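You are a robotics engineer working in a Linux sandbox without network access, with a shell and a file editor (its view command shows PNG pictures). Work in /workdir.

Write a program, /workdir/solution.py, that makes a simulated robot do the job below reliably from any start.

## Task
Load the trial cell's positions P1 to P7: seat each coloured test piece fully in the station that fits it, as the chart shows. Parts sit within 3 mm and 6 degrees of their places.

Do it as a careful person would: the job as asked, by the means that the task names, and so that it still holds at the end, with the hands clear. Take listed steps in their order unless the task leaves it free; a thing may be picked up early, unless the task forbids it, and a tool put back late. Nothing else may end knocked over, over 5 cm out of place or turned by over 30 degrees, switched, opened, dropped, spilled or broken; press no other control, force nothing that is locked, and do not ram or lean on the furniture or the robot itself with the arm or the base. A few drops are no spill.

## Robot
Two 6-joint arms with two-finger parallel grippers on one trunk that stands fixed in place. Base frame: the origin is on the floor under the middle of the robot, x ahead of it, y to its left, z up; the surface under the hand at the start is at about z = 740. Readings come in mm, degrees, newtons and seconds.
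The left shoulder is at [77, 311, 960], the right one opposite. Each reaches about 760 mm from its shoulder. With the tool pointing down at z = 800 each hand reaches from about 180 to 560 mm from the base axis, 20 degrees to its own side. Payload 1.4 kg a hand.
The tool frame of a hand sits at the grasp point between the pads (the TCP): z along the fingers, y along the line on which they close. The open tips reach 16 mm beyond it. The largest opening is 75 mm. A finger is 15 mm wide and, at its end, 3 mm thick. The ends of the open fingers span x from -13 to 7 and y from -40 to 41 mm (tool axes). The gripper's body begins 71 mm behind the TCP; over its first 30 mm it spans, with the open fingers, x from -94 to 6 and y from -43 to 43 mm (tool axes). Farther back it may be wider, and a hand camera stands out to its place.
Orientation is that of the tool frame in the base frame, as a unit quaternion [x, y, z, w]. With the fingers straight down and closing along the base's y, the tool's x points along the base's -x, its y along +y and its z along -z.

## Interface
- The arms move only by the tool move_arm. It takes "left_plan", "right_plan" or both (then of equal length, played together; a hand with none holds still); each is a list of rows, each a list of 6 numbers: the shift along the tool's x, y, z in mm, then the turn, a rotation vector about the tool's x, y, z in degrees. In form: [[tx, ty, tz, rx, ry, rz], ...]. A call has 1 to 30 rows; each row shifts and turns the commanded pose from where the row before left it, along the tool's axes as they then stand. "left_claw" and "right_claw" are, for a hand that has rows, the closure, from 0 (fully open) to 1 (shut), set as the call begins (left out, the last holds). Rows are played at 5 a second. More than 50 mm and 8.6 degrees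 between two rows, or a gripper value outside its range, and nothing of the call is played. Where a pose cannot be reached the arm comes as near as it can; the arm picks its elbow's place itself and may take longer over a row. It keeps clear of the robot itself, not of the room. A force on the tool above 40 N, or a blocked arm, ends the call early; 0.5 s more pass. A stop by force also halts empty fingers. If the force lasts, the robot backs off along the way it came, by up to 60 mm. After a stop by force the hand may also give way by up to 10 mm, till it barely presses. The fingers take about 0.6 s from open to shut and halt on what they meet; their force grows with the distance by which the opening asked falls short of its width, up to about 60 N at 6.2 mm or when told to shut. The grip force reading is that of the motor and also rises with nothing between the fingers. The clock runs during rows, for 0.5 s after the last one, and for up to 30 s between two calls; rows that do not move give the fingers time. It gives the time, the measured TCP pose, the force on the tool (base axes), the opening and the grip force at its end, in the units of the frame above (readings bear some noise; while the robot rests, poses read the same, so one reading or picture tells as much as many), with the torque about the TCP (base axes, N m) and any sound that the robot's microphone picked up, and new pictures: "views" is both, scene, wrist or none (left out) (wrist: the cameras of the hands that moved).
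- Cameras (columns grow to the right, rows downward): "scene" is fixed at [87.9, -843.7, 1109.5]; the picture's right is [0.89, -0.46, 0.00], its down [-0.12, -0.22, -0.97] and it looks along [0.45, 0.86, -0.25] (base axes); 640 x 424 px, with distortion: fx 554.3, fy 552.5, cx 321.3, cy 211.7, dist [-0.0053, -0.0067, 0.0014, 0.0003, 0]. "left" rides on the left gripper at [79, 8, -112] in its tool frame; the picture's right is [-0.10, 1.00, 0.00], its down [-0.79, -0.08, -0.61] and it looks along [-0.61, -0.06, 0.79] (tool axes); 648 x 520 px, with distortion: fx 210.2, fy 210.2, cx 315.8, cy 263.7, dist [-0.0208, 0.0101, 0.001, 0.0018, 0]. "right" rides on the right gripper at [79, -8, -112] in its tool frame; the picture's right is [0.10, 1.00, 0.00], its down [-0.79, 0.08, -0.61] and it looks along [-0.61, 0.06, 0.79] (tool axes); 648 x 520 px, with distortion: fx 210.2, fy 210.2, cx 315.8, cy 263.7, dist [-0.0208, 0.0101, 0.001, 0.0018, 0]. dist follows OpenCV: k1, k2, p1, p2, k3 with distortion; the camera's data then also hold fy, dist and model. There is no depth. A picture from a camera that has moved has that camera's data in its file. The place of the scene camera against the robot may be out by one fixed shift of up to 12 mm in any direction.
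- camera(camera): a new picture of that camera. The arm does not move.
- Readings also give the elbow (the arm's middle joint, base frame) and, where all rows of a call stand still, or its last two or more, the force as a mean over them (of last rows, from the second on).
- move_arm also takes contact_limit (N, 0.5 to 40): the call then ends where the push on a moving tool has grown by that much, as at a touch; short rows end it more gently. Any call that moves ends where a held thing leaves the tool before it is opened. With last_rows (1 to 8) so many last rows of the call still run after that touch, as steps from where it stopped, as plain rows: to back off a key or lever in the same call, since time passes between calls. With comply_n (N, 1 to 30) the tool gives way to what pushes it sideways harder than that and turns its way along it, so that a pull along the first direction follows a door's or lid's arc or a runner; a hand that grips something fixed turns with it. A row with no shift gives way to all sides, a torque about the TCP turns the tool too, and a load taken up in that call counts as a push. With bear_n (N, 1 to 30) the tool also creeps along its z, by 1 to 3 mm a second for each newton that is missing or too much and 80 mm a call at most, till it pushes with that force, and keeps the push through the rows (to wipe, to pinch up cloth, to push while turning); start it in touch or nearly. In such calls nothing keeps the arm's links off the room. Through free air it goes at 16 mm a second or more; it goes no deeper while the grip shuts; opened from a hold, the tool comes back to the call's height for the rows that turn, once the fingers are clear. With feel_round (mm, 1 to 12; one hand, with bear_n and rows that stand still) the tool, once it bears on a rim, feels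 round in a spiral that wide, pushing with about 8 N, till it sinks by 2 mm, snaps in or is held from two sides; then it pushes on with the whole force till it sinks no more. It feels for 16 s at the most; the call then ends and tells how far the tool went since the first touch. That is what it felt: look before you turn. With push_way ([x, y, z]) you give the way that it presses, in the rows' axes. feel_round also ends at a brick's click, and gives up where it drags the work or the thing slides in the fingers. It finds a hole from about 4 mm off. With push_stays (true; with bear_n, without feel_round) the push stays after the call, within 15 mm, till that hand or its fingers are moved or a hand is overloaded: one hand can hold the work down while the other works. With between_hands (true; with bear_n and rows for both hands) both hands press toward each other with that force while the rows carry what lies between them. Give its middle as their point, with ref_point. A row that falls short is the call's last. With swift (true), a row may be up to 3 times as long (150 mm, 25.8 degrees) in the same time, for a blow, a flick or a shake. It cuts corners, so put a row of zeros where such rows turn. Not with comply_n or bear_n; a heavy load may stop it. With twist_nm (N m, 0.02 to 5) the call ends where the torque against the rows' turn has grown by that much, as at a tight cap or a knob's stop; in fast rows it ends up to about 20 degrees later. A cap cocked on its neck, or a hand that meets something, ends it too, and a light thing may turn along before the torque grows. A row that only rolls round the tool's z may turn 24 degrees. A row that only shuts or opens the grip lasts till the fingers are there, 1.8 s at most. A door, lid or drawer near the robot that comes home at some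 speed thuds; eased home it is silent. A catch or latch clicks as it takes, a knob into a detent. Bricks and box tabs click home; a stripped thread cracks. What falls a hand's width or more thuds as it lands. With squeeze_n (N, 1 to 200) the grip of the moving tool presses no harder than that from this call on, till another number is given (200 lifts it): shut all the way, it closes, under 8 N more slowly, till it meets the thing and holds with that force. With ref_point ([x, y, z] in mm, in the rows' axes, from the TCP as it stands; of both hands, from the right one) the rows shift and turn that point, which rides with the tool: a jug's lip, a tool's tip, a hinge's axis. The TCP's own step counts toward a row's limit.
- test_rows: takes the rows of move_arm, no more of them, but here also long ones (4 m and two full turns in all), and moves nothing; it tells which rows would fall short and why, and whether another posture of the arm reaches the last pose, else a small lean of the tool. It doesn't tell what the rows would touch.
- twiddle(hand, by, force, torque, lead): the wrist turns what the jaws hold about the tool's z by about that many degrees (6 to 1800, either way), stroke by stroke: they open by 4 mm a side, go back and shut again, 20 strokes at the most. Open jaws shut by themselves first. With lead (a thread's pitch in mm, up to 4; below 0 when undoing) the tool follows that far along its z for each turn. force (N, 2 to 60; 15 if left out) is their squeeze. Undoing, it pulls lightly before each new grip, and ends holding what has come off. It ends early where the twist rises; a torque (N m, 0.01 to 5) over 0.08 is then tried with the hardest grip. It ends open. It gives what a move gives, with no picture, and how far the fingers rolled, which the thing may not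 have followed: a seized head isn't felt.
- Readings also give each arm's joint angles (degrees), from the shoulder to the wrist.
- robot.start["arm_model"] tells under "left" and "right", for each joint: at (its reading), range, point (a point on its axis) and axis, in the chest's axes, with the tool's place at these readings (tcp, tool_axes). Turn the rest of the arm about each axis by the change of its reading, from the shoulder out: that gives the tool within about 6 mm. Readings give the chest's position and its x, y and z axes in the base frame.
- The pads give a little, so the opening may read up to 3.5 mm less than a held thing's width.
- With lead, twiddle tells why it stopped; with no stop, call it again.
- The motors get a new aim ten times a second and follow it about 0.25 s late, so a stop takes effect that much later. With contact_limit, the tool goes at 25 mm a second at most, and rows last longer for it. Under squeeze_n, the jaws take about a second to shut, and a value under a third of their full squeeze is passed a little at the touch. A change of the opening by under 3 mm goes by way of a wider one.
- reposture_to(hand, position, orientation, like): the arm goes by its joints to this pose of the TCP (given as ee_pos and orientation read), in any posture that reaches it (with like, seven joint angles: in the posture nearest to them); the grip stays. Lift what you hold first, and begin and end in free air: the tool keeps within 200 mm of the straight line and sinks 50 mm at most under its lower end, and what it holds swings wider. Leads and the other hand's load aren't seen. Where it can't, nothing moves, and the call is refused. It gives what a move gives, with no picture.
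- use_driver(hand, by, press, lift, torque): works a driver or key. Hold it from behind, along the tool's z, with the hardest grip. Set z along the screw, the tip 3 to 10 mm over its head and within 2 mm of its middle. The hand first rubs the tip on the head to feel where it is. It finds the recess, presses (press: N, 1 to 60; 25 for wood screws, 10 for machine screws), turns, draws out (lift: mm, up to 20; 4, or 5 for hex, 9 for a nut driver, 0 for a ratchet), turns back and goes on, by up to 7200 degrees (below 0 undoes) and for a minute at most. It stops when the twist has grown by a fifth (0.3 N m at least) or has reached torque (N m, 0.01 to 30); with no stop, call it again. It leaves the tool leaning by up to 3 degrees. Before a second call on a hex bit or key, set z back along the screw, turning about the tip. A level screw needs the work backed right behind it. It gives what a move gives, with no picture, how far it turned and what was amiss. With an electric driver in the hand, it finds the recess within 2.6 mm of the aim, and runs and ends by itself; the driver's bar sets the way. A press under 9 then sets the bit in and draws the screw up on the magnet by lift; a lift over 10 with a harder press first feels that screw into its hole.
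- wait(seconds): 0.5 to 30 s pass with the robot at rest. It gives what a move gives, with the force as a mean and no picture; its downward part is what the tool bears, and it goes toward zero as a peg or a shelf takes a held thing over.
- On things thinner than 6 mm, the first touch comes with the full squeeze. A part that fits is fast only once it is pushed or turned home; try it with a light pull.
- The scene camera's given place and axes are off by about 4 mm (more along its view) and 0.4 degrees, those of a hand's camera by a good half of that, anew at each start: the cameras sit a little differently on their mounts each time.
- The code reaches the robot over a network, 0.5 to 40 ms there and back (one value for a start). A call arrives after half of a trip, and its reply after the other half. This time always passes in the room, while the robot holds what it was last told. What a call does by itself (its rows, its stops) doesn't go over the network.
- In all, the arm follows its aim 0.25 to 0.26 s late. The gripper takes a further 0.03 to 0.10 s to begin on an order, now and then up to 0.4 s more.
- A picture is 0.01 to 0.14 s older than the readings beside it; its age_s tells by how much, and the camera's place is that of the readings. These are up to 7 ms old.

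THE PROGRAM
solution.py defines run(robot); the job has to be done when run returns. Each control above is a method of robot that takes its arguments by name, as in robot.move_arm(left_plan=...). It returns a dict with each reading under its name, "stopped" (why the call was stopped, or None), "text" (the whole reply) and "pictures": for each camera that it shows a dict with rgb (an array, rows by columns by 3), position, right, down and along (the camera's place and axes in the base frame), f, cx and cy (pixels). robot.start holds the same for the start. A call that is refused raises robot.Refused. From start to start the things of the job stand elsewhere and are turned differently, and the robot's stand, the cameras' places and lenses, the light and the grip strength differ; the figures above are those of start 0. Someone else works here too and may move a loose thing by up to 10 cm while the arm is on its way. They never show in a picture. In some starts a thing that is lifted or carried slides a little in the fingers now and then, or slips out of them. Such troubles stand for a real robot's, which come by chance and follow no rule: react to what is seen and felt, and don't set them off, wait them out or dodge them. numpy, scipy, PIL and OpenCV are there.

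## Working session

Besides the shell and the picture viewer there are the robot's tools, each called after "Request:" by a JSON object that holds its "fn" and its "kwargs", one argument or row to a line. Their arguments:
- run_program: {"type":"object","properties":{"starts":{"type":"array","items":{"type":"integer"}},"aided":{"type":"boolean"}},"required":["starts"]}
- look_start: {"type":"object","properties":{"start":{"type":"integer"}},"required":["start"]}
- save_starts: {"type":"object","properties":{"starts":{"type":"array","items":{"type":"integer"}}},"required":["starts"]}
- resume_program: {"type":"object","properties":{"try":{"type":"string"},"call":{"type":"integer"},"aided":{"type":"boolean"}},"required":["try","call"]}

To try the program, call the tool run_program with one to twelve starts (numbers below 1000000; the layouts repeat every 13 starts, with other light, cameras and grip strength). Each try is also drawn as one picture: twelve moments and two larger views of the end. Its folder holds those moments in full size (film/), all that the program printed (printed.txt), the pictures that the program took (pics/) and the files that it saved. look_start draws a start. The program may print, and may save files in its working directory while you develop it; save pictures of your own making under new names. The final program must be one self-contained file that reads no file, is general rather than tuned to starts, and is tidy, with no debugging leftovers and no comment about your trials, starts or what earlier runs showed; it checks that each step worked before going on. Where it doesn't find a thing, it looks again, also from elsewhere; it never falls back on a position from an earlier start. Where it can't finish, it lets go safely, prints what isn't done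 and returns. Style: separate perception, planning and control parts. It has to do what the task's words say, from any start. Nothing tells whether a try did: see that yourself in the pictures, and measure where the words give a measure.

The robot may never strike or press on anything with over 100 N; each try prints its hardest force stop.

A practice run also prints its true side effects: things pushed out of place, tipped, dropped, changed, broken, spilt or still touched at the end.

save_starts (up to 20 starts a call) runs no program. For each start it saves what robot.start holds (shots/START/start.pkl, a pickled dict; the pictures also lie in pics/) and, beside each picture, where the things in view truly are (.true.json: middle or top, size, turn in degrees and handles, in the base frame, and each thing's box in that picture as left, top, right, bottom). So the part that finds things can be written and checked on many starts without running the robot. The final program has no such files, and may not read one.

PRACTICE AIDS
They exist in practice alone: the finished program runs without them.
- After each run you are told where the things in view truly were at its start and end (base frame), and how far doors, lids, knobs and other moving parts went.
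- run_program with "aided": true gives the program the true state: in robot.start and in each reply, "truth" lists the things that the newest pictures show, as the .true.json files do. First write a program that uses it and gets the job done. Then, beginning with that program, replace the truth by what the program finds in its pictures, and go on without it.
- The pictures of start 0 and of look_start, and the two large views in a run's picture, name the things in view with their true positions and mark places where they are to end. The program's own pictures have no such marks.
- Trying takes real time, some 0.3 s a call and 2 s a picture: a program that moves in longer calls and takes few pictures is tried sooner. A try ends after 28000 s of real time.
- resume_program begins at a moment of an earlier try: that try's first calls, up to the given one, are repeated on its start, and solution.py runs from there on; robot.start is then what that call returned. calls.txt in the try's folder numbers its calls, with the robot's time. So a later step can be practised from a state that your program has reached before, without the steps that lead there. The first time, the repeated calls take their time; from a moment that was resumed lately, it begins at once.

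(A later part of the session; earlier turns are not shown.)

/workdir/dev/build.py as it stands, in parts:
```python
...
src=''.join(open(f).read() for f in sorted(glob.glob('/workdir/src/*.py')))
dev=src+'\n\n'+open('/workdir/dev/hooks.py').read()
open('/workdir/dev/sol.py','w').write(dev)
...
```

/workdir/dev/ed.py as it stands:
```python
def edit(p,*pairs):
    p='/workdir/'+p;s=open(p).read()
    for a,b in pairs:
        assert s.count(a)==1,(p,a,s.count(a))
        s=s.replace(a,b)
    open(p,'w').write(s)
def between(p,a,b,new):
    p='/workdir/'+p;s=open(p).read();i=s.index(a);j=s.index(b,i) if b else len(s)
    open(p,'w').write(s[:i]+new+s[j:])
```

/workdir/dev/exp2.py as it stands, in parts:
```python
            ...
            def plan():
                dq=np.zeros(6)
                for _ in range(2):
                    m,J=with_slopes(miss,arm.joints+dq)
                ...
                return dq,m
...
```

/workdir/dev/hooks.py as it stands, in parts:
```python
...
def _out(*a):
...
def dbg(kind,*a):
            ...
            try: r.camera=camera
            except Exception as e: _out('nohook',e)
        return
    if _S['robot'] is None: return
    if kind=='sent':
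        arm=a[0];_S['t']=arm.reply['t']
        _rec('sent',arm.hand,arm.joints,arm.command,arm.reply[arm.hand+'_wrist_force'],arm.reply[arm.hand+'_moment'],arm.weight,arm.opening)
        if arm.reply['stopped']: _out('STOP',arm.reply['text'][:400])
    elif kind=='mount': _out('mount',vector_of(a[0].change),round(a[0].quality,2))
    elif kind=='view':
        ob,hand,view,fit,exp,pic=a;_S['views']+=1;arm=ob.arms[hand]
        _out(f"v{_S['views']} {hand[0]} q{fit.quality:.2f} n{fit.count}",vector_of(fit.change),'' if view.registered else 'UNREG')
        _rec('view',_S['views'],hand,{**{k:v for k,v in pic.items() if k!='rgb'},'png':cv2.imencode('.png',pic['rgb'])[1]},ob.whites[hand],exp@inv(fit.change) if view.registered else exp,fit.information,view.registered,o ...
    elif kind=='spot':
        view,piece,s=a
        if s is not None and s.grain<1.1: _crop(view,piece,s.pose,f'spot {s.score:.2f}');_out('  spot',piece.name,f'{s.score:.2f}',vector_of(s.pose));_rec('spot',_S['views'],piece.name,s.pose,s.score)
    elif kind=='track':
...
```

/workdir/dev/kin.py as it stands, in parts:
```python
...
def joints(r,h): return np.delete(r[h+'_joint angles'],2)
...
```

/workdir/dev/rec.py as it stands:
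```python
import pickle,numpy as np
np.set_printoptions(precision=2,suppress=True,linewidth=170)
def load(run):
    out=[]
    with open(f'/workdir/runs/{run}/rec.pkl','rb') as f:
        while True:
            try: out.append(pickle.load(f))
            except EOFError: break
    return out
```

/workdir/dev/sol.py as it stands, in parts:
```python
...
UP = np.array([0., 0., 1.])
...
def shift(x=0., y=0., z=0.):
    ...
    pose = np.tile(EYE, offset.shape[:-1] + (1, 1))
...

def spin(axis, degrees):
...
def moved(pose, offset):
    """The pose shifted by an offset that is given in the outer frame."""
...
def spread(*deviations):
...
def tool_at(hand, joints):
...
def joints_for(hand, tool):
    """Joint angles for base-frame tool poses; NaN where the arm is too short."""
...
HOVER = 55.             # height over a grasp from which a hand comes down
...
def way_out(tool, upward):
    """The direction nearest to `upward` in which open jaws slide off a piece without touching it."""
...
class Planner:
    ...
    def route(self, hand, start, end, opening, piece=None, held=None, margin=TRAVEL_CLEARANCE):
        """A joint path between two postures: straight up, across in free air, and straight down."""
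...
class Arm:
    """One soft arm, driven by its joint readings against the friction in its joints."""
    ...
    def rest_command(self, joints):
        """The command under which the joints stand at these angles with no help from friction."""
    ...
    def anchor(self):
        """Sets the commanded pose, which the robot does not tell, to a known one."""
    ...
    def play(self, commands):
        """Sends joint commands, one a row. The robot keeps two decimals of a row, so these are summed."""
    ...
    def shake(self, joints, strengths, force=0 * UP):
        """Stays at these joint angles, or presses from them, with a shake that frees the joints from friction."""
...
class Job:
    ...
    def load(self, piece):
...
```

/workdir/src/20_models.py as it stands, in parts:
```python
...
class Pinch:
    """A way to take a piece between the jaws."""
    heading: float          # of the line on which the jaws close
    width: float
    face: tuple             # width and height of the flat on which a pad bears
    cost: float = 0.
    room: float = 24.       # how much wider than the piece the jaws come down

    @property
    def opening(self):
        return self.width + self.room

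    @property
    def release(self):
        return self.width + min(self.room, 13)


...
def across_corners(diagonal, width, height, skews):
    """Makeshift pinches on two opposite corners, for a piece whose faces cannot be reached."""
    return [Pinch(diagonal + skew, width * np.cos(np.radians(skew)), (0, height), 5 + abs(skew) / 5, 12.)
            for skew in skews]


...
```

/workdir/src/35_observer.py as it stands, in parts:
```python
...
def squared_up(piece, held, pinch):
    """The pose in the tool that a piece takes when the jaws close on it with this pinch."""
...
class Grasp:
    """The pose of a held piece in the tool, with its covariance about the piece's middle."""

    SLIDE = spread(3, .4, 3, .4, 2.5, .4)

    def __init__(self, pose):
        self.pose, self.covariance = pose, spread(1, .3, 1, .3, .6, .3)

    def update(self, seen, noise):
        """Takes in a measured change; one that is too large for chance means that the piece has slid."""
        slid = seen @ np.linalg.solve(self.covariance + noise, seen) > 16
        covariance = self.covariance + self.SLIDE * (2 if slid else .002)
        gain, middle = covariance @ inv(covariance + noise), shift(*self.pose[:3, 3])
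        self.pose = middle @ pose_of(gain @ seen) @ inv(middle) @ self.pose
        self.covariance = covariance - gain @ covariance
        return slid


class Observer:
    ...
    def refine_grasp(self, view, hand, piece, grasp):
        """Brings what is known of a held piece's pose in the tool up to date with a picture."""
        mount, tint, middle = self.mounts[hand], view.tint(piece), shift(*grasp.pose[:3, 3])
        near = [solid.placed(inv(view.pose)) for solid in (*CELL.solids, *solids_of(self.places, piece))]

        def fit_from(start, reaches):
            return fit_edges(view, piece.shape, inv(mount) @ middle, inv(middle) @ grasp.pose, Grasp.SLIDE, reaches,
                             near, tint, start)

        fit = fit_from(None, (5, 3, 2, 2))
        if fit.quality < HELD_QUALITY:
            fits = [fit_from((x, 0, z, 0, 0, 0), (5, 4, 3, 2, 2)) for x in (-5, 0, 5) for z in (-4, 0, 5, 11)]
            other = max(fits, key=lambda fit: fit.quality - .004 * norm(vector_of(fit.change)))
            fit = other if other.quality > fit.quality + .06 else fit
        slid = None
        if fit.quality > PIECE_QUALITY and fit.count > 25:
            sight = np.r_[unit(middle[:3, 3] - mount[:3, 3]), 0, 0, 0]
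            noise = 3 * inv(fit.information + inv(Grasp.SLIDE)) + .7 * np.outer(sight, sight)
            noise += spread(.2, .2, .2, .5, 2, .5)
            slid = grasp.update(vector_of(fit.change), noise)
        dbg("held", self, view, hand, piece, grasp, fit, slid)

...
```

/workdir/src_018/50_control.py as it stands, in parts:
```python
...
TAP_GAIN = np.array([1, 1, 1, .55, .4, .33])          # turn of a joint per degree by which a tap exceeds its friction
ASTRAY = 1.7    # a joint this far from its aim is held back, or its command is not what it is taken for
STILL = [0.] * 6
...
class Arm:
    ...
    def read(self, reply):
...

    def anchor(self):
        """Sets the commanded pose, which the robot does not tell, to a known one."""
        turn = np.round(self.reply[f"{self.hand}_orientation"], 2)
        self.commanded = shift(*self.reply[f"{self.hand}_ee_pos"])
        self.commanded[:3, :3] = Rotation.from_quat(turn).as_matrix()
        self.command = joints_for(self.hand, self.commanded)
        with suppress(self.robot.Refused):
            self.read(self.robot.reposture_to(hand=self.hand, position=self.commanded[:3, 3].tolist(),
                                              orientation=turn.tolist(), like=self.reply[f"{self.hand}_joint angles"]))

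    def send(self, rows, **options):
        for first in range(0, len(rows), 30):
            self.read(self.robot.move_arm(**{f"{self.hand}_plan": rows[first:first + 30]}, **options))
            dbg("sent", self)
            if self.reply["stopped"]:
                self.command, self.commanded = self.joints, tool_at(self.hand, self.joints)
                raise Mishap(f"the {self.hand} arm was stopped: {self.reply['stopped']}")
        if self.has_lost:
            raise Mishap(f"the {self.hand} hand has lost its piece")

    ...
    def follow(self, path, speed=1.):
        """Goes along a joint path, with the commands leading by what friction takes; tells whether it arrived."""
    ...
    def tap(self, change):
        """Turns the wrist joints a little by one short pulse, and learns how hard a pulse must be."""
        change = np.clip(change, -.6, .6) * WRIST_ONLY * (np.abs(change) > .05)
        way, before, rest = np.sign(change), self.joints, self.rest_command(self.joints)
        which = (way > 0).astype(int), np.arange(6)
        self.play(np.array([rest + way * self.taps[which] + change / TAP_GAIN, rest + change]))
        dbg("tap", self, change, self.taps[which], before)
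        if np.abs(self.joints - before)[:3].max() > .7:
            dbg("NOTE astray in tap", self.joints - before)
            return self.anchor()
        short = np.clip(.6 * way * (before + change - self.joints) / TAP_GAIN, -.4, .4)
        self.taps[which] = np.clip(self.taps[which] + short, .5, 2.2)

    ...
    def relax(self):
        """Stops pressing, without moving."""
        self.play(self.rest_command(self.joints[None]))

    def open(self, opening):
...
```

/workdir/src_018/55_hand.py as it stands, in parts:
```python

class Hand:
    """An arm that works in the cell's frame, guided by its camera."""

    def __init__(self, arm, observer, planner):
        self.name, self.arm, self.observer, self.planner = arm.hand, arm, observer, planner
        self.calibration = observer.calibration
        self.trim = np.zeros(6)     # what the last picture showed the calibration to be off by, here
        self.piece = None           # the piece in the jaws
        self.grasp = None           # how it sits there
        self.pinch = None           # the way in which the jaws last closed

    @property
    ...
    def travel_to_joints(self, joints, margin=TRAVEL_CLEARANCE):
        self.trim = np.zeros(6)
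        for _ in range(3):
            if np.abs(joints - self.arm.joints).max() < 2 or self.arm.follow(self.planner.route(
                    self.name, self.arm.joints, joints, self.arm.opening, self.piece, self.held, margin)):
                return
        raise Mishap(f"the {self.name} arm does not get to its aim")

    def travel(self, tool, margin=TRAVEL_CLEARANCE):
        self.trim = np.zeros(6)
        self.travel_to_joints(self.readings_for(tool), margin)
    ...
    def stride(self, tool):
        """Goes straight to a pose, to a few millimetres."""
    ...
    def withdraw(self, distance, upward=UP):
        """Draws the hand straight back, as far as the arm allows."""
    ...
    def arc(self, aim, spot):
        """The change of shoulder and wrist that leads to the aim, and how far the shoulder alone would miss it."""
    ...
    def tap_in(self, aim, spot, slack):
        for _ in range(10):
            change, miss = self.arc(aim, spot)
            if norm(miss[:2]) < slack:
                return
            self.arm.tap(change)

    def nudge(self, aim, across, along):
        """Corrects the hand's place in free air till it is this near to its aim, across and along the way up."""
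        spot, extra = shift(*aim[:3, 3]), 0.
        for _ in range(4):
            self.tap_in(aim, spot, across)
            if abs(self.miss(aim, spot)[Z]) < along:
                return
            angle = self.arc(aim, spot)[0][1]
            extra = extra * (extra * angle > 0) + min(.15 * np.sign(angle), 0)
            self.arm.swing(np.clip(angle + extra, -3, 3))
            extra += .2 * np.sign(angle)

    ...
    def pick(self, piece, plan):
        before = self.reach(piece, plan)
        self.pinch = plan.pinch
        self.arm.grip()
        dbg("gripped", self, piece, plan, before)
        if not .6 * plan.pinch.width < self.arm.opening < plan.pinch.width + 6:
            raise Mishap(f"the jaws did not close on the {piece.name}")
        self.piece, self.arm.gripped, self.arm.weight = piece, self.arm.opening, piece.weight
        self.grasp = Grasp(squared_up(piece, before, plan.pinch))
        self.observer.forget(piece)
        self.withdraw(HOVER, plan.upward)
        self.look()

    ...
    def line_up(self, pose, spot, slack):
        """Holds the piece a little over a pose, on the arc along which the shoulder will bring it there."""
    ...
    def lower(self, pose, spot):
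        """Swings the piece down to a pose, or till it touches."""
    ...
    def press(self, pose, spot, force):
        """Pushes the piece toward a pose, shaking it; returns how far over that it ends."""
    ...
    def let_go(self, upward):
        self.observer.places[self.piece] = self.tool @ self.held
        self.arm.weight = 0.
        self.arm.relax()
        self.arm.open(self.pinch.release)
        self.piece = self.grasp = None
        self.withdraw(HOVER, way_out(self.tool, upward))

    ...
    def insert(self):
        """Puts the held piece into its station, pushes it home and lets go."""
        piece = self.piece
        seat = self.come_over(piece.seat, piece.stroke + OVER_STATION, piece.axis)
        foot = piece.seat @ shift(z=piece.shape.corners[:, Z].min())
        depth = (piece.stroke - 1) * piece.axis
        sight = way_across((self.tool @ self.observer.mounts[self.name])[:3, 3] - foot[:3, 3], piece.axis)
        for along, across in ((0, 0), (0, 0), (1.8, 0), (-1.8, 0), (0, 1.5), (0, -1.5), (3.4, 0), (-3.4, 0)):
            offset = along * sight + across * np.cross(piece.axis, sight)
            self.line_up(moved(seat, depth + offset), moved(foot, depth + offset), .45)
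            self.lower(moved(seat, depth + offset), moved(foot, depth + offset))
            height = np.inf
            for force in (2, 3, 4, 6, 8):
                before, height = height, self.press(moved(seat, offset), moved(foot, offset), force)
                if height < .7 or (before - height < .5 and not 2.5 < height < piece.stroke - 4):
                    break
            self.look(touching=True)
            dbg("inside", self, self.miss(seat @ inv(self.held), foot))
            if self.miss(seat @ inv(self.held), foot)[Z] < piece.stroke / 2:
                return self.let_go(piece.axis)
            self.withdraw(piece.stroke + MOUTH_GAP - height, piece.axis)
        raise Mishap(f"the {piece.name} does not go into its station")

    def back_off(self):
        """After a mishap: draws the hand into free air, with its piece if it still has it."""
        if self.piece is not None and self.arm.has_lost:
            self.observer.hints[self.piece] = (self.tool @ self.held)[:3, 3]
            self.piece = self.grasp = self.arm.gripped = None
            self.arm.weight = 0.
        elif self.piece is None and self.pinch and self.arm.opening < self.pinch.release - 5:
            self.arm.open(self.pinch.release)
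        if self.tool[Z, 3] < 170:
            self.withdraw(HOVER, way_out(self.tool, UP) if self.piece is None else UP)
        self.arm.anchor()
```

```bash
cd /workdir && cat dev/tl.py; python3 dev/tl.py 018_start0 272 365 | cut -c1-170 | head -70
```

```text
"""python3 dev/tl.py RUN t0 t1 : timeline of arm primitives"""
import sys; sys.path.insert(0,'/workdir/dev')
from rec import *
np.set_printoptions(precision=1,suppress=True,linewidth=200)
t0,t1=map(float,sys.argv[2:4])
for r in load(sys.argv[1]):
    if t0<=r[0]<=t1:
        k=r[1]
        if k=='sent': last=r
        if k=='follow': print(f'{r[0]:6.1f} follow',r[2][0],'aim',r[3][-1],'miss',r[5]-r[3][-1])
        if k=='swing': print(f'{r[0]:6.1f} swing {r[3]:.2f}',r[4],'got',r[5]-r[4],'F',last[5])
        if k=='tap': print(f'{r[0]:6.1f} tap',r[3][3:].round(2),'got',(r[6]-r[5]).round(2),'taps',r[4][3:])
        if k=='shake': print(f'{r[0]:6.1f} shake',r[3],'miss',r[6]-r[3],'F',last[5])
        if k=='view': print(f'{r[0]:6.1f} view',r[2])
 272.1 view 42
 276.0 follow l aim [ 13.5   5.1 137.2   7.2 100.5  10. ] miss [ 0.7 -1.3  0.6  0.2  0.   0.9]
 276.9 view 43
 279.4 follow l aim [ 14.1   9.  139.8   0.2  99.7   8.4] miss [ 0.4 -1.3  0.8 -0.1 -0.4  0.6]
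 280.3 tap [-0.6  0.6 -0.1] got [ 0.2 -0.3  0.1 -0.4  0.5  0.1] taps [1.3 0.5 1. ]
 281.2 tap [-0.6  0.6 -0.1] got [ 0.2 -0.3 -0.  -0.1  0.5  0. ] taps [1.5 0.7 1.3]
 282.1 tap [-0.6  0.6 -0.1] got [ 0.4 -0.3  0.1 -0.6  0.7  0. ] taps [1.9 0.8 1.5]
 283.1 tap [-0.6  0.6 -0. ] got [ 0.3 -0.3 -0.  -0.3  0.4  0.2] taps [2.  0.7 1.6]
 284.0 tap [-0.2  0.6 -0.1] got [ 0.4 -0.4  0.  -0.2  0.6 -0.1] taps [2.2 1.  1.6]
 284.9 tap [-0.1  0.6 -0. ] got [ 0.4 -0.3  0.  -0.4  0.8  0.2] taps [2.2 1.  1.5]
 285.8 tap [ 0.2  0.6 -0. ] got [ 0.6 -0.3  0.1  0.1  0.7  0.2] taps [1.1 0.7 1.5]
 286.7 tap [-0.   0.6 -0. ] got [ 0.4 -0.1 -0.   0.   0.6  0.2] taps [1.9 0.5 1.5]
 287.6 tap [-0.1  0.6 -0. ] got [ 0.3 -0.3  0.  -0.   0.5  0.2] taps [1.9 0.5 1.5]
 288.5 tap [-0.1  0.6 -0.1] got [ 0.3 -0.4  0.  -0.1  0.4  0.1] taps [1.9 0.7 1.5]
 291.2 swing 3.00 [ 18.    4.7 140.8  -1.9 105.   10.1] got [ 0.4  1.8 -0.1  0.3 -0.   0.2] F [-0.3, 1.0, 2.4]
 292.2 tap [-0.3  0.6 -0.1] got [ 0.6 -0.3  0.  -0.3  0.8 -0. ] taps [2.  0.9 1.8]
 293.1 tap [-0.2  0.6 -0. ] got [ 0.5 -0.4  0.  -0.2  0.7  0.2] taps [2.  0.6 2. ]
 294.0 tap [-0.1  0.6 -0.1] got [ 0.6 -0.3  0.  -0.1  0.5  0.1] taps [2.  0.5 2. ]
 294.9 tap [-0.1  0.6 -0. ] got [ 0.4 -0.4  0.  -0.   0.6  0.2] taps [2.  0.7 2.2]
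 295.8 tap [-0.2  0.6 -0.1] got [ 0.5 -0.3  0.  -0.1  0.6  0.1] taps [2.2 0.7 2.2]
 296.8 tap [-0.2  0.6 -0. ] got [ 0.5 -0.3 -0.   0.   0.6  0.2] taps [2.2 0.7 2.2]
 297.7 tap [-0.3  0.6 -0.1] got [ 0.4 -0.3  0.1 -0.1  0.7  0.1] taps [2.2 0.7 2.2]
 298.6 tap [-0.4  0.6 -0.1] got [ 0.4 -0.5  0.  -0.2  0.6  0.1] taps [2.2 0.5 2.2]
 299.5 tap [-0.3  0.6 -0. ] got [ 0.6 -0.5  0.  -0.3  0.5  0.4] taps [2.2 0.5 2.2]
 300.4 tap [-0.2  0.6 -0.1] got [ 0.6 -0.4  0.1 -0.   0.6  0.3] taps [2.2 0.7 2.2]
 303.1 swing 3.00 [ 23.3   2.8 141.1  -2.9 111.2  12. ] got [ 0.5  1.7 -0.1  0.2 -0.1  0.3] F [-0.8, 1.1, 1.2]
 304.1 tap [-0.4  0.6 -0.1] got [ 0.4 -0.5  0.1 -0.2  0.7 -0. ] taps [2.2 0.7 2.2]
 305.0 tap [-0.6  0.6 -0.1] got [ 0.5 -0.3  0.  -0.3  0.7  0.1] taps [2.2 0.6 2.2]
 305.9 tap [-0.4  0.6 -0.1] got [ 0.4 -0.1 -0.  -0.1  0.6  0. ] taps [2.2 0.5 2.2]
 306.8 tap [-0.4  0.6 -0.1] got [ 0.3 -0.5  0.   0.   0.4  0.1] taps [2.2 0.5 2.2]
 307.7 tap [-0.5  0.6 -0.1] got [ 0.3 -0.4  0.1 -0.4  0.6 -0.1] taps [2.2 0.8 2.2]
 308.6 tap [-0.4  0.6 -0. ] got [ 0.6 -0.5 -0.   0.   0.6  0.4] taps [2.2 0.8 2.1]
 309.5 tap [-0.5  0.6 -0.1] got [ 0.3 -0.3  0.  -0.1  0.5  0.1] taps [2.2 0.8 2.1]
 310.7 tap [-0.5  0.6 -0.1] got [ 0.4 -0.5  0.  -0.3  0.8  0.1] taps [2.2 0.9 2.2]
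 311.6 tap [-0.5  0.6 -0.1] got [ 0.7 -0.3  0.  -0.1  0.6  0.3] taps [2.2 0.6 2.2]
 312.5 tap [-0.6  0.6 -0.1] got [ 0.6 -0.4  0.1 -0.3  0.8  0.1] taps [2.2 0.6 2.2]
 315.2 swing 3.00 [ 28.5   0.7 141.3  -4.5 117.4  13.4] got [ 0.6  1.7 -0.1  0.2  0.   0.3] F [0.7, 0.8, 2.7]
 316.1 tap [-0.6  0.6 -0.1] got [ 0.6 -0.3  0.1 -0.3  0.7  0.2] taps [2.2 0.5 2.2]
 317.1 tap [-0.6  0.6 -0.1] got [ 0.7 -0.1  0.  -0.2  0.7  0.3] taps [2.2 0.5 2.2]
 318.7 tap [-0.6  0.6 -0.1] got [ 0.  -0.  -0.  -0.6  0.4 -0.5] taps [2.2 0.5 2.2]
 319.6 tap [-0.3  0.6 -0. ] got [ 0.   0.   0.  -0.5  0.5 -0. ] taps [2.2 0.8 1.8]
 320.5 tap [-0.   0.6 -0. ] got [ 0.1  0.  -0.   0.1  0.8 -0. ] taps [2.  1.  1.8]
 321.4 tap [-0.3  0.6 -0. ] got [-0.1  0.   0.  -0.4  0.3  0. ] taps [2.  0.6 1.8]
 322.4 tap [ 0.   0.6 -0. ] got [ 0.1 -0.  -0.  -0.   0.7 -0. ] taps [1.9 1.  1.8]
 323.3 tap [-0.2  0.6 -0. ] got [ 0.   0.   0.  -0.3  0.7  0. ] taps [1.9 0.9 1.8]
 324.2 tap [-0.1  0.6 -0. ] got [-0.   0.  -0.   0.   0.4 -0. ] taps [1.7 0.7 1.8]
 325.1 tap [-0.1  0.6 -0. ] got [-0.  -0.  -0.  -0.4  0.6 -0. ] taps [1.8 1.  1.8]
 327.8 swing 3.00 [ 30.3   2.  141.3  -6.8 123.1  13.8] got [ 0.   3.  -0.2  0.3  0.1 -0. ] F [-0.9, 0.3, 1.4]
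 327.8 view 44
 328.9 tap [0.5 0.6 0.1] got [ 0.1 -0.   0.1  0.2  0.6  0.1] taps [1.3 1.  1. ]
 329.8 tap [0.  0.6 0.1] got [-0.1  0.   0.  -0.   0.8  0.2] taps [1.5 1.  1. ]
 330.7 tap [-0.1  0.6  0.1] got [ 0.1  0.   0.  -0.2  0.2 -0. ] taps [1.5 0.7 0.8]
 331.6 tap [-0.   0.6  0.1] got [-0.2 -0.  -0.   0.1  0.6  0.1] taps [1.5 1.1 1. ]
 332.5 tap [-0.1  0.6  0.1] got [-0.   0.   0.  -0.2  0.5  0. ] taps [1.5 1.1 0.9]
 333.5 tap [-0.   0.6  0.1] got [ 0.1 -0.   0.   0.   0.6  0.1] taps [1.3 1.3 1. ]
 334.4 tap [-0.2  0.6  0.1] got [ 0.   0.   0.  -0.2  0.7  0.1] taps [1.3 1.2 1. ]
 335.3 tap [-0.1  0.6  0.1] got [ 0.  -0.  -0.  -0.2  0.6 -0. ] taps [1.3 1.1 0.9]
 336.2 tap [0.  0.6 0.1] got [-0.   0.   0.  -0.   0.6  0.1] taps [1.2 1.1 1.1]
 337.1 tap [-0.1  0.6  0.1] got [ 0.1  0.  -0.  -0.2  0.6 -0. ] taps [1.2 1.1 1. ]
 339.8 swing 3.00 [ 30.3   5.  141.2  -7.2 129.   14.5] got [ 0.   2.9 -0.1  0.2  0.  -0.1] F [-1.6, -0.5, 2.6]
 340.8 tap [-0.   0.6  0.1] got [ 0.1  0.  -0.  -0.   0.7  0.3] taps [1.1 1.1 1.1]
 341.8 tap [-0.1  0.6  0. ] got [-0.  -0.   0.   0.   0.5 -0. ] taps [1.1 1.  1.8]
 342.7 tap [-0.2  0.6  0. ] got [ 0.1 -0.   0.  -0.2  0.6 -0. ] taps [1.2 1.1 1.8]
 343.6 tap [-0.2  0.6  0. ] got [ 0.   0.   0.  -0.1  0.7  0. ] taps [1.2 1.1 1.8]
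 344.5 tap [-0.2  0.6  0. ] got [-0.1 -0.  -0.  -0.   0.6 -0. ] taps [1.3 1.  1.8]
 345.4 tap [-0.1  0.6  0.1] got [-0.  -0.   0.   0.   0.5 -0. ] taps [1.5 1.  0.7]
 346.4 tap [-0.1  0.6  0.1] got [-0.  -0.  -0.  -0.2  0.5  0.1] taps [1.6 1.1 0.8]
 347.3 tap [0.  0.6 0. ] got [ 0.   0.   0.  -0.   0.7 -0. ] taps [1.5 1.2 1.8]
 348.2 tap [-0.1  0.6  0. ] got [-0.   0.   0.  -0.3  0.6 -0. ] taps [1.5 1.1 1.8]
 349.1 tap [0.2 0.6 0.1] got [ 0.  -0.1 -0.   0.1  0.7  0. ] taps [1.6 1.1 0.7]
```

```bash
cd /workdir && cat dev/sol.py > solution.py && cat >> solution.py <<'EOF'

def run(robot):
    np.set_printoptions(precision=2,suppress=True)
    R=Arm(robot,'right');L=Arm(robot,'left')
    for trial,other in enumerate((False,True,False,True)):
        L.anchor();q=L.joints.copy()
        off=np.array([0,1.0,0,.6,.5,.5])*(1 if trial<2 else -1)
        L.play(np.array([L.rest_command(q)+off]*2))
        print('offset set, moved',L.joints-q)
        if other: R.anchor()
        L.shake(q+off,np.linspace(1.4,.5,16))
        print('other anchored' if other else 'control','miss',L.joints-q-off,'off',off)
EOF
```

```text
(no output)
```

Request:
{"fn": "run_program", "kwargs": {
  "starts": [9],
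  "aided": true
}}

```text
start 9: the program ran to its end; ended at 25 s after 16 calls; force stops 0; side effects: none; picture: runs/019_start9/film.png
truly, at the start (base frame, mm): round slug middle [459.0, 203.0, 767.0], turned -150.0 degrees; square block middle [547.0, -393.0, 767.0], turned 150.0 degrees; hollow bush middle [457.0, -376.0, 762.0], turned 74.0 degrees; hexagon plug middle [610.0, 205.0, 768.0], turned -119.0 degrees; short shaft middle [409.0, -13.0, 755.0], turned 93.0 degrees; flat key middle [450.0, 270.0, 764.0], turned 157.0 degrees; two-hole link middle [624.0, -506.0, 751.0], turned -179.0 degrees
truly, at the end (base frame, mm): round slug middle [459.0, 203.0, 767.0], turned -150.0 degrees; square block middle [547.0, -393.0, 767.0], turned 150.0 degrees; hollow bush middle [457.0, -376.0, 762.0], turned 74.0 degrees; hexagon plug middle [610.0, 205.0, 768.0], turned -119.0 degrees; short shaft middle [409.0, -13.0, 755.0], turned 93.0 degrees; flat key middle [450.0, 270.0, 764.0], turned 157.0 degrees; two-hole link middle [624.0, -506.0, 751.0], turned -179.0 degrees
offset set, moved [-0.01  0.1  -0.07  0.13  0.01 -0.  ]
control miss [-0.01 -0.09 -0.26  0.03 -0.   -0.09] off [0.  1.  0.  0.6 0.5 0.5]
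offset set, moved [-0.02  0.01 -0.    0.09  0.11  0.1 ]
other anchored miss [ 0.02 -0.06 -0.17  0.02 -0.11  0.  ] off [0.  1.  0.  0.6 0.5 0.5]
offset set, moved [ 0.02 -0.09 -0.01 -0.04 -0.1  -0.01]
control miss [-0.17 -0.24 -0.03 -0.01 -0.12 -0.  ] off [-0.  -1.  -0.  -0.6 -0.5 -0.5]
offset set, moved [ 0.12 -0.07  0.01 -0.11 -0.01  0.  ]
other anchored miss [-0.08 -0.08 -0.11 -0.03 -0.11  0.01] off [-0.  -1.  -0.  -0.6 -0.5 -0.5]
```

```bash
cd /workdir && awk '{print}' runs/018_start0/calls.txt | grep -n -i -E "repost|refus" | cut -c1-260 | head; sed -n 108,122p runs/018_start0/calls.txt | cut -c1-250; python3 dev/tl.py 018_start0 190 277 | grep -E "follow|shake"
```

```text
1:1 0.8 s reposture_to
2:2 1.5 s reposture_to
79:79 152.1 s reposture_to
114:114 199.4 s reposture_to
116:116 202.5 s reposture_to
117:117 203.2 s reposture_to
198:198 317.8 s reposture_to
108 192.0 s camera
109 194.0 s move_arm
110 195.4 s move_arm
111 195.4 s camera
112 196.4 s move_arm
113 198.7 s move_arm
114 199.4 s reposture_to
115 201.7 s move_arm
116 202.5 s reposture_to
117 203.2 s reposture_to
118 205.7 s move_arm
119 207.3 s move_arm
120 207.3 s camera
121 213.3 s move_arm
122 214.2 s move_arm
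 192.0 follow r aim [-16.4  37.1 101.7  -2.2  88.   -1.6] miss [-0.  -0.  -0.2 -0.   0.2  0.1]
 194.0 follow r aim [-16.4  41.7 102.7  -7.4  88.   -1.6] miss [ 0.  -0.2  0.2 -0.6  0.2 -0. ]
 201.7 follow r aim [-16.   29.3  94.6  12.2  88.4  -1.4] miss [ 0.1  2.1  1.2 -1.1  0.  -0. ]
 205.7 follow r aim [-15.6  37.7  79.7  39.1  89.7   0.6] miss [ 0.  -0.2  0.4 -0.4  0.2 -0.1]
 213.3 follow r aim [-24.3  69.   41.1  70.4  65.   81.1] miss [-0.   0.1 -0.4  0.4  0.5 -0.1]
 216.3 follow r aim [-24.3  70.8  41.5  67.8  64.9  82. ] miss [ 0.   0.   0.  -0.1  0.6  0. ]
 218.3 follow r aim [-24.4  74.7  42.1  63.3  64.9  81.9] miss [-0.  -0.6  0.  -1.2  0.3 -0.1]
 230.0 follow r aim [-24.1  70.1  38.7  71.1  65.8  81.9] miss [ 0.1  0.3 -1.   0.3 -0.1  0.1]
 238.2 follow r aim [ 37.5  41.8  97.4 -28.5  95.9   4. ] miss [ 0.1 -0.1 -0.1  0.4  0.1 -0. ]
 240.3 follow r aim [ 37.4  44.8  98.3 -33.4  95.8   4.2] miss [ 0.  -0.1 -0.1  0.7  0.1 -0.1]
 243.4 shake [ 37.5  44.9  98.3 -33.3  95.9   4.2] miss [ 0.   0.1 -0.1  0.6  0.2 -0.1] F [0.2, 0.1, -0.9]
 247.8 shake [ 37.5  46.3  98.3 -33.5  95.9   4.3] miss [ 0.1  0.7 -0.  -0.3  0.2 -0.1] F [0.6, 0.5, -0.7]
 250.6 shake [ 37.5  47.8  98.4 -35.1  95.9   4.3] miss [ 0.1  0.9 -0.  -0.7  0.1 -0.1] F [1.2, 0.5, -1.0]
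 253.3 shake [ 37.5  49.5  98.4 -36.8  95.9   4.3] miss [ 0.1  0.2  0.1 -0.4  0.2 -0.1] F [-1.6, -1.5, 4.4]
 256.0 shake [ 37.5  50.3  98.4 -37.5  95.9   4.3] miss [ 0.   0.5  0.2 -1.3 -0.   0. ] F [-2.7, -1.2, 6.1]
 260.4 follow r aim [ 37.5  42.6  97.9 -30.1  95.9   4.2] miss [-0.1  0.4 -0.5 -0.3 -0.  -0.1]
 267.2 follow r aim [-33.   6.  93.  81.  90. -32.] miss [-0.  -0.1 -0.5 -0.3 -0.1  0.1]
 271.2 follow l aim [ -3.8  22.6 106.5  34.6  93.1  -1.5] miss [ 0.3 -0.9  0.8 -0.  -0.3  0.5]
 276.0 follow l aim [ 13.5   5.1 137.2   7.2 100.5  10. ] miss [ 0.7 -1.3  0.6  0.2  0.   0.9]
```

```bash
cd /workdir && cat > /tmp/e4.py <<'EOF'
import sys; sys.path.insert(0,'/workdir/dev')
from ed import *
between('src/50_control.py','    def anchor(self):','    def send(','''    def anchor(self):
        """Sets the commanded pose, which the robot does not tell and a stop changes, to a known one."""
        for _ in range(2):
            position, turn, joints = (self.reply[f"{self.hand}_{key}"] for key in ("ee_pos", "orientation", "joint angles"))
            turn = np.round(turn, 2)
            self.commanded = shift(*position)
            self.commanded[:3, :3] = Rotation.from_quat(turn).as_matrix()
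            with suppress(self.robot.Refused):
                self.read(self.robot.reposture_to(hand=self.hand, position=position, orientation=turn.tolist(), like=joints))
            dbg("anchor", self)
            if not self.reply.get("stopped"):
                break
        self.command = joints_for(self.hand, self.commanded)

''')
edit('src/50_control.py',
("                self.command, self.commanded = self.joints, tool_at(self.hand, self.joints)\n",""),
("""        if np.abs(self.joints - before)[:3].max() > .7:
            dbg("NOTE astray in tap", self.joints - before)
            return self.anchor()
""",""),
('''        """Stops pressing, without moving."""
        self.play(self.rest_command(self.joints[None]))
''','''        """Stops pressing, and shakes off the strain that friction keeps in the arm."""
        self.shake(self.joints, np.linspace(1., .3, 8))
'''),
("ASTRAY = 1.7 ","CREEP = .9      # a joint that gives this much under taps on others is not commanded as it is taken to be\nASTRAY = 1.7 "),
)
edit('src/55_hand.py',
("""        for _ in range(3):
            if np.abs(joints - self.arm.joints).max() < 2 or self.arm.follow(self.planner.route(
                    self.name, self.arm.joints, joints, self.arm.opening, self.piece, self.held, margin)):
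                return
""","""        for _ in range(3):
            if np.abs(joints - self.arm.joints).max() < 2:
                return
            self.arm.anchor()
            path = self.planner.route(self.name, self.arm.joints, joints, self.arm.opening, self.piece, self.held, margin)
            if self.arm.follow(path):
                return
"""),
("""        for _ in range(10):
            change, miss = self.arc(aim, spot)
            if norm(miss[:2]) < slack:
                return
            self.arm.tap(change)
""","""        start = self.arm.joints
        for _ in range(10):
            change, miss = self.arc(aim, spot)
            if norm(miss[:2]) < slack:
                return
            self.arm.tap(change)
            if np.abs(self.arm.joints - start)[:3].max() > CREEP:
                dbg("NOTE creep", self.arm.joints - start)
                return self.arm.anchor()
"""),
("""        for _ in range(4):
            self.tap_in(aim, spot, across)
""","""        for _ in range(4):
            miss = self.miss(aim, spot)
            if norm(miss[:3]) > 14 or norm(miss[3:]) > 4:
                self.stride(aim)
            self.tap_in(aim, spot, across)
"""),
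("Grasp(squared_up(piece, before, plan.pinch))","Grasp(squared_up(piece, before, plan.pinch), plan.pinch)"),
("""        self.arm.open(self.pinch.release)
        self.piece = self.grasp = None
""","""        self.arm.open(self.arm.gripped + 2)
        self.piece = self.grasp = None
        self.arm.open(self.pinch.release)
"""),
("""        for along, across in ((0, 0), (0, 0), (1.8, 0), (-1.8, 0), (0, 1.5), (0, -1.5), (3.4, 0), (-3.4, 0)):
            offset = along * sight + across * np.cross(piece.axis, sight)
            self.line_up(moved(seat, depth + offset), moved(foot, depth + offset), .45)
            self.lower(moved(seat, depth + offset), moved(foot, depth + offset))
            height = np.inf
            for force in (2, 3, 4, 6, 8):
                before, height = height, self.press(moved(seat, offset), moved(foot, offset), force)
""","""        for along, across, turn in TRIES:
            offset = along * sight + across * np.cross(piece.axis, sight)
            pose, spot = moved(seat @ spin(Z, turn), offset), moved(foot, offset)
            self.line_up(moved(pose, depth), moved(spot, depth), .45)
            self.lower(moved(pose, depth), moved(spot, depth))
            height = np.inf
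            for force in (2, 3, 4, 6, 8):
                before, height = height, self.press(pose, spot, force)
"""),
("""

class Hand:
""","""

# Where a piece is offered to its station, one try after another: along the line of sight, across it, and turned.
TRIES = [(0, 0, 0), (0, 0, 0), (1.8, 0, 0), (-1.8, 0, 0), (0, 0, 3), (0, 0, -3), (0, 1.5, 0), (0, -1.5, 0),
         (3.4, 0, 0), (-3.4, 0, 0)]


class Hand:
"""),
('''with its piece if it still has it."""
''','''with its piece if it still has it."""
        self.arm.anchor()
'''),
("""            self.withdraw(HOVER, way_out(self.tool, UP) if self.piece is None else UP)
        self.arm.anchor()
""","""            self.withdraw(HOVER, way_out(self.tool, UP) if self.piece is None else UP)
"""),
)
edit('src/35_observer.py',
("""    SLIDE = spread(3, .4, 3, .4, 2.5, .4)

    def __init__(self, pose):
        self.pose, self.covariance = pose, spread(1, .3, 1, .3, .6, .3)
""","""    def __init__(self, pose, pinch):
        twist = np.r_[0, 0, 0, pose[:3, Z]] * (3 if pinch.on_corners else 0)
        self.pose = pose
        self.covariance = spread(1, .3, 1, .3, .6, .3) + np.outer(twist, twist)
        self.slide = spread(3, .4, 3, .4, 2.5, .4) + np.outer(twist, twist)
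"""),
("self.covariance + self.SLIDE *","self.covariance + self.slide *"),
("inv(middle) @ grasp.pose, Grasp.SLIDE, reaches","inv(middle) @ grasp.pose, grasp.slide, reaches"),
("inv(Grasp.SLIDE))","inv(grasp.slide))"),
)
edit('src/20_models.py',("""    @property
    def opening(self):
""","""    on_corners: bool = False

    @property
    def opening(self):
"""),("""wider than the piece the jaws come down

    on_corners""","""wider than the piece the jaws come down
    on_corners"""),
("5 + abs(skew) / 5, 12.)","5 + abs(skew) / 5, 12., True)"))
edit('dev/hooks.py',("    elif kind=='mount':","    elif kind=='anchor':\n        if a[0].reply.get('stopped'): _out('NOTE anchor stopped',a[0].reply['stopped'])\n    elif kind=='mount':"))
EOF
python3 /tmp/e4.py && python3 dev/build.py dev && python3 - <<'EOF'
import pickle
s=pickle.load(open('/workdir/shots/9/start.pkl','rb'));print({k:type(v) for k,v in s.items() if k.startswith('left') or k=='stopped'})
EOF
```

```text
{'stopped': <class 'NoneType'>, 'left_ee_pos': <class 'list'>, 'left_orientation': <class 'list'>, 'left_wrist_force': <class 'list'>, 'left_moment': <class 'list'>, 'left_gripper_width': <class 'float'>, 'left_grasp_force': <class 'float'>, 'left_joint angles': <class 'list'>, 'left_elbow': <class 'list'>}
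```

```bash
cd /workdir && python3 - <<'EOF'
import sys; sys.path.insert(0,'/workdir/dev')
from ed import *
edit('src/55_hand.py',("""        self.arm.open(self.arm.gripped + 2)
        self.piece = self.grasp = None
""","""        self.piece = self.grasp = None
        self.arm.open(self.arm.gripped + 2)
"""))
edit('src/50_control.py',('self.reply.get("stopped")','self.reply["stopped"]'))
EOF
python3 dev/build.py dev
```

```text
(no output)
```

Request:
{"fn": "run_program", "kwargs": {
  "starts": [36,37,38,40,41,42,43,45],
  "aided": true
}}

```text
start 36: the program ran to its end; ended at 621 s after 374 calls; force stops 0; side effects: none; picture: runs/020_start36/film.png
truly, at the start (base frame, mm): round slug middle [541.0, 295.0, 767.0], turned -56.0 degrees; square block middle [613.0, -246.0, 767.0], turned -100.0 degrees; hollow bush middle [517.0, -279.0, 762.0], turned 48.0 degrees; hexagon plug middle [538.0, 359.0, 768.0], turned -118.0 degrees; short shaft middle [588.0, 446.0, 755.0], turned -121.0 degrees; flat key middle [405.0, 362.0, 764.0], turned -93.0 degrees; two-hole link middle [458.0, -385.0, 751.0], turned 71.0 degrees
truly, at the end (base frame, mm): round slug middle [512.0, 165.0, 787.0], turned -25.0 degrees; square block middle [608.0, 110.0, 837.0], turned -151.0 degrees; hollow bush middle [512.0, 54.0, 798.0], turned 87.0 degrees; hexagon plug middle [594.0, 0.0, 851.0], turned -148.0 degrees; short shaft middle [511.0, -55.0, 787.0], turned 110.0 degrees; flat key middle [608.0, -101.0, 823.0], turned -90.0 degrees; two-hole link middle [512.0, -165.0, 791.0], turned 50.0 degrees
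the left arm was stopped: stopped in row 9 (left hand): the held thing left the tool; the commanded pose is now the measured one
the left arm was stopped: stopped in row 6 (left hand): the held thing left the tool; the commanded pose is now the measured one
the right arm was stopped: stopped in row 13 (right hand): the held thing left the tool; the commanded pose is now the measured one
All seven pieces are seated.

start 37: the program ran to its end; ended at 572 s after 353 calls; force stops 0; side effects: none; picture: runs/020_start37/film.png
truly, at the start (base frame, mm): round slug middle [483.0, 390.0, 767.0], turned 81.0 degrees; square block middle [541.0, -323.0, 767.0], turned 163.0 degrees; hollow bush middle [329.0, -305.0, 762.0], turned -84.0 degrees; hexagon plug middle [326.0, 297.0, 768.0], turned -62.0 degrees; short shaft middle [403.0, 300.0, 755.0], turned -12.0 degrees; flat key middle [348.0, 150.0, 764.0], turned -8.0 degrees; two-hole link middle [356.0, 73.0, 751.0], turned 97.0 degrees
truly, at the end (base frame, mm): round slug middle [512.0, 265.0, 787.0], turned 67.0 degrees; square block middle [608.0, 209.0, 837.0], turned 30.0 degrees; hollow bush middle [512.0, 155.0, 798.0], turned -42.0 degrees; hexagon plug middle [594.0, 100.0, 851.0], turned -90.0 degrees; short shaft middle [512.0, 45.0, 787.0], turned -70.0 degrees; flat key middle [608.0, -1.0, 823.0], turned 90.0 degrees; two-hole link middle [512.0, -65.0, 791.0], turned 49.0 degrees
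All seven pieces are seated.

start 38: the program ran to its end; ended at 787 s after 462 calls; force stops 0; side effects: none; picture: runs/020_start38/film.png
truly, at the start (base frame, mm): round slug middle [505.0, 293.0, 767.0], turned 116.0 degrees; square block middle [566.0, -324.0, 767.0], turned 49.0 degrees; hollow bush middle [532.0, -417.0, 762.0], turned 34.0 degrees; hexagon plug middle [349.0, 140.0, 768.0], turned 175.0 degrees; short shaft middle [306.0, 379.0, 755.0], turned 69.0 degrees; flat key middle [412.0, 308.0, 764.0], turned 45.0 degrees; two-hole link middle [449.0, -213.0, 751.0], turned 86.0 degrees
truly, at the end (base frame, mm): round slug middle [512.0, 215.0, 787.0], turned 24.0 degrees; square block middle [608.0, 160.0, 837.0], turned 30.0 degrees; hollow bush middle [512.0, 105.0, 798.0], turned 94.0 degrees; hexagon plug middle [594.0, 50.0, 851.0], turned 148.0 degrees; short shaft middle [512.0, -4.0, 787.0], turned -70.0 degrees; flat key middle [608.0, -51.0, 823.0], turned 90.0 degrees; two-hole link middle [511.0, -115.0, 791.0], turned 50.0 degrees
the left arm was stopped: stopped in row 9 (left hand): the held thing left the tool; the commanded pose is now the measured one
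All seven pieces are seated.

start 40: the program ran to its end; ended at 2725 s after 1802 calls; force stops 0; side effects: trial block on the floor; picture: runs/020_start40/film.png
truly, at the start (base frame, mm): round slug middle [557.0, 193.0, 767.0], turned 4.0 degrees; square block middle [725.0, -440.0, 767.0], turned 15.0 degrees; hollow bush middle [423.0, -309.0, 762.0], turned 12.0 degrees; hexagon plug middle [452.0, 394.0, 768.0], turned 165.0 degrees; short shaft middle [476.0, 228.0, 755.0], turned -179.0 degrees; flat key middle [777.0, 229.0, 764.0], turned -72.0 degrees; two-hole link middle [488.0, -116.0, 751.0], turned -76.0 degrees
truly, at the end (base frame, mm): round slug middle [612.0, 115.0, 787.0], turned 3.0 degrees; hollow bush middle [612.0, 5.0, 798.0], turned 39.0 degrees; hexagon plug middle [694.0, -50.0, 851.0], turned 148.0 degrees; short shaft middle [612.0, -106.0, 787.0], turned 110.0 degrees; flat key middle [708.0, -151.0, 823.0], turned 90.0 degrees; two-hole link middle [612.0, -216.0, 791.0], turned -130.0 degrees
the right arm was stopped: stopped in row 11 (right hand): the held thing left the tool; the commanded pose is now the measured one
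the blue block is nowhere to be seen
the blue block is nowhere to be seen
the blue block is nowhere to be seen
the blue block is nowhere to be seen
the blue block is nowhere to be seen
the blue block is nowhere to be seen
the blue block is nowhere to be seen
the blue block is nowhere to be seen
the blue block is nowhere to be seen
the blue block is nowhere to be seen
the blue block is nowhere to be seen
the blue block is nowhere to be seen
the blue block is nowhere to be seen
the blue block is nowhere to be seen
the blue block is nowhere to be seen
the blue block is nowhere to be seen
the blue block is nowhere to be seen
the blue block is nowhere to be seen
the blue block is nowhere to be seen
the blue block is nowhere to be seen
the blue block is nowhere to be seen
the blue block is nowhere to be seen
the blue block is nowhere to be seen
Not done: not seated are blue block.

start 41: the program ran to its end; ended at 589 s after 373 calls; force stops 0; side effects: none; picture: runs/020_start41/film.png
truly, at the start (base frame, mm): round slug middle [425.0, 162.0, 767.0], turned 18.0 degrees; square block middle [376.0, -229.0, 767.0], turned 96.0 degrees; hollow bush middle [337.0, -498.0, 762.0], turned 68.0 degrees; hexagon plug middle [491.0, 307.0, 768.0], turned -176.0 degrees; short shaft middle [574.0, 280.0, 755.0], turned 149.0 degrees; flat key middle [591.0, 170.0, 764.0], turned 132.0 degrees; two-hole link middle [582.0, -540.0, 751.0], turned -107.0 degrees
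truly, at the end (base frame, mm): round slug middle [512.0, 65.0, 787.0], turned 10.0 degrees; square block middle [608.0, 10.0, 837.0], turned 120.0 degrees; hollow bush middle [512.0, -45.0, 798.0], turned 126.0 degrees; hexagon plug middle [594.0, -100.0, 851.0], turned 148.0 degrees; short shaft middle [513.0, -156.0, 787.0], turned 110.0 degrees; flat key middle [608.0, -201.0, 823.0], turned -90.0 degrees; two-hole link middle [512.0, -265.0, 791.0], turned -130.0 degrees
All seven pieces are seated.

start 42: the program ran to its end; ended at 782 s after 490 calls; force stops 0; side effects: none; picture: runs/020_start42/film.png
truly, at the start (base frame, mm): round slug middle [471.0, 85.0, 767.0], turned 90.0 degrees; square block middle [583.0, -366.0, 767.0], turned 158.0 degrees; hollow bush middle [473.0, -193.0, 762.0], turned 55.0 degrees; hexagon plug middle [517.0, 137.0, 768.0], turned 90.0 degrees; short shaft middle [514.0, 262.0, 755.0], turned -141.0 degrees; flat key middle [413.0, 391.0, 764.0], turned -155.0 degrees; two-hole link middle [495.0, -22.0, 751.0], turned -155.0 degrees
truly, at the end (base frame, mm): round slug middle [612.0, 215.0, 787.0], turned 100.0 degrees; square block middle [708.0, 160.0, 837.0], turned -60.0 degrees; hollow bush middle [612.0, 105.0, 798.0], turned -142.0 degrees; hexagon plug middle [694.0, 50.0, 851.0], turned 90.0 degrees; short shaft middle [613.0, -6.0, 787.0], turned 110.0 degrees; flat key middle [708.0, -51.0, 823.0], turned 90.0 degrees; two-hole link middle [612.0, -115.0, 791.0], turned -130.0 degrees
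the left arm was stopped: stopped in row 9 (left hand): the held thing left the tool; the commanded pose is now the measured one
the left arm was stopped: stopped in row 9 (left hand): the held thing left the tool; the commanded pose is now the measured one
All seven pieces are seated.

start 43: the program ran to its end; ended at 477 s after 285 calls; force stops 0; side effects: none; picture: runs/020_start43/film.png
truly, at the start (base frame, mm): round slug middle [341.0, -171.0, 767.0], turned 58.0 degrees; square block middle [101.0, -693.0, 767.0], turned -85.0 degrees; hollow bush middle [230.0, -740.0, 762.0], turned -95.0 degrees; hexagon plug middle [655.0, -257.0, 768.0], turned 131.0 degrees; short shaft middle [606.0, -72.0, 755.0], turned -110.0 degrees; flat key middle [558.0, -146.0, 764.0], turned -81.0 degrees; two-hole link middle [104.0, -496.0, 751.0], turned 83.0 degrees
truly, at the end (base frame, mm): round slug middle [443.0, -352.0, 787.0], turned 11.0 degrees; square block middle [472.0, -458.0, 837.0], turned -15.0 degrees; hollow bush middle [366.0, -429.0, 798.0], turned 98.0 degrees; hexagon plug middle [385.0, -526.0, 851.0], turned 103.0 degrees; short shaft middle [288.0, -506.0, 787.0], turned 65.0 degrees; flat key middle [323.0, -607.0, 823.0], turned -135.0 degrees; two-hole link middle [210.0, -584.0, 791.0], turned 5.0 degrees; position chart middle [541.0, -716.0, 873.0], turned -142.0 degrees
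All seven pieces are seated.

start 45: the program ran to its end; ended at 672 s after 413 calls; force stops 0; side effects: none; picture: runs/020_start45/film.png
truly, at the start (base frame, mm): round slug middle [555.0, 353.0, 767.0], turned 170.0 degrees; square block middle [740.0, -330.0, 767.0], turned -135.0 degrees; hollow bush middle [357.0, -285.0, 762.0], turned -137.0 degrees; hexagon plug middle [529.0, 247.0, 768.0], turned -148.0 degrees; short shaft middle [378.0, 115.0, 755.0], turned -68.0 degrees; flat key middle [608.0, 397.0, 764.0], turned -77.0 degrees; two-hole link middle [581.0, -278.0, 751.0], turned 18.0 degrees
truly, at the end (base frame, mm): round slug middle [562.0, 165.0, 787.0], turned 143.0 degrees; square block middle [659.0, 110.0, 837.0], turned -60.0 degrees; hollow bush middle [562.0, 55.0, 798.0], turned -140.0 degrees; hexagon plug middle [644.0, 0.0, 851.0], turned -148.0 degrees; short shaft middle [563.0, -56.0, 787.0], turned -70.0 degrees; flat key middle [658.0, -101.0, 823.0], turned 90.0 degrees; two-hole link middle [562.0, -165.0, 791.0], turned 50.0 degrees
All seven pieces are seated.
```

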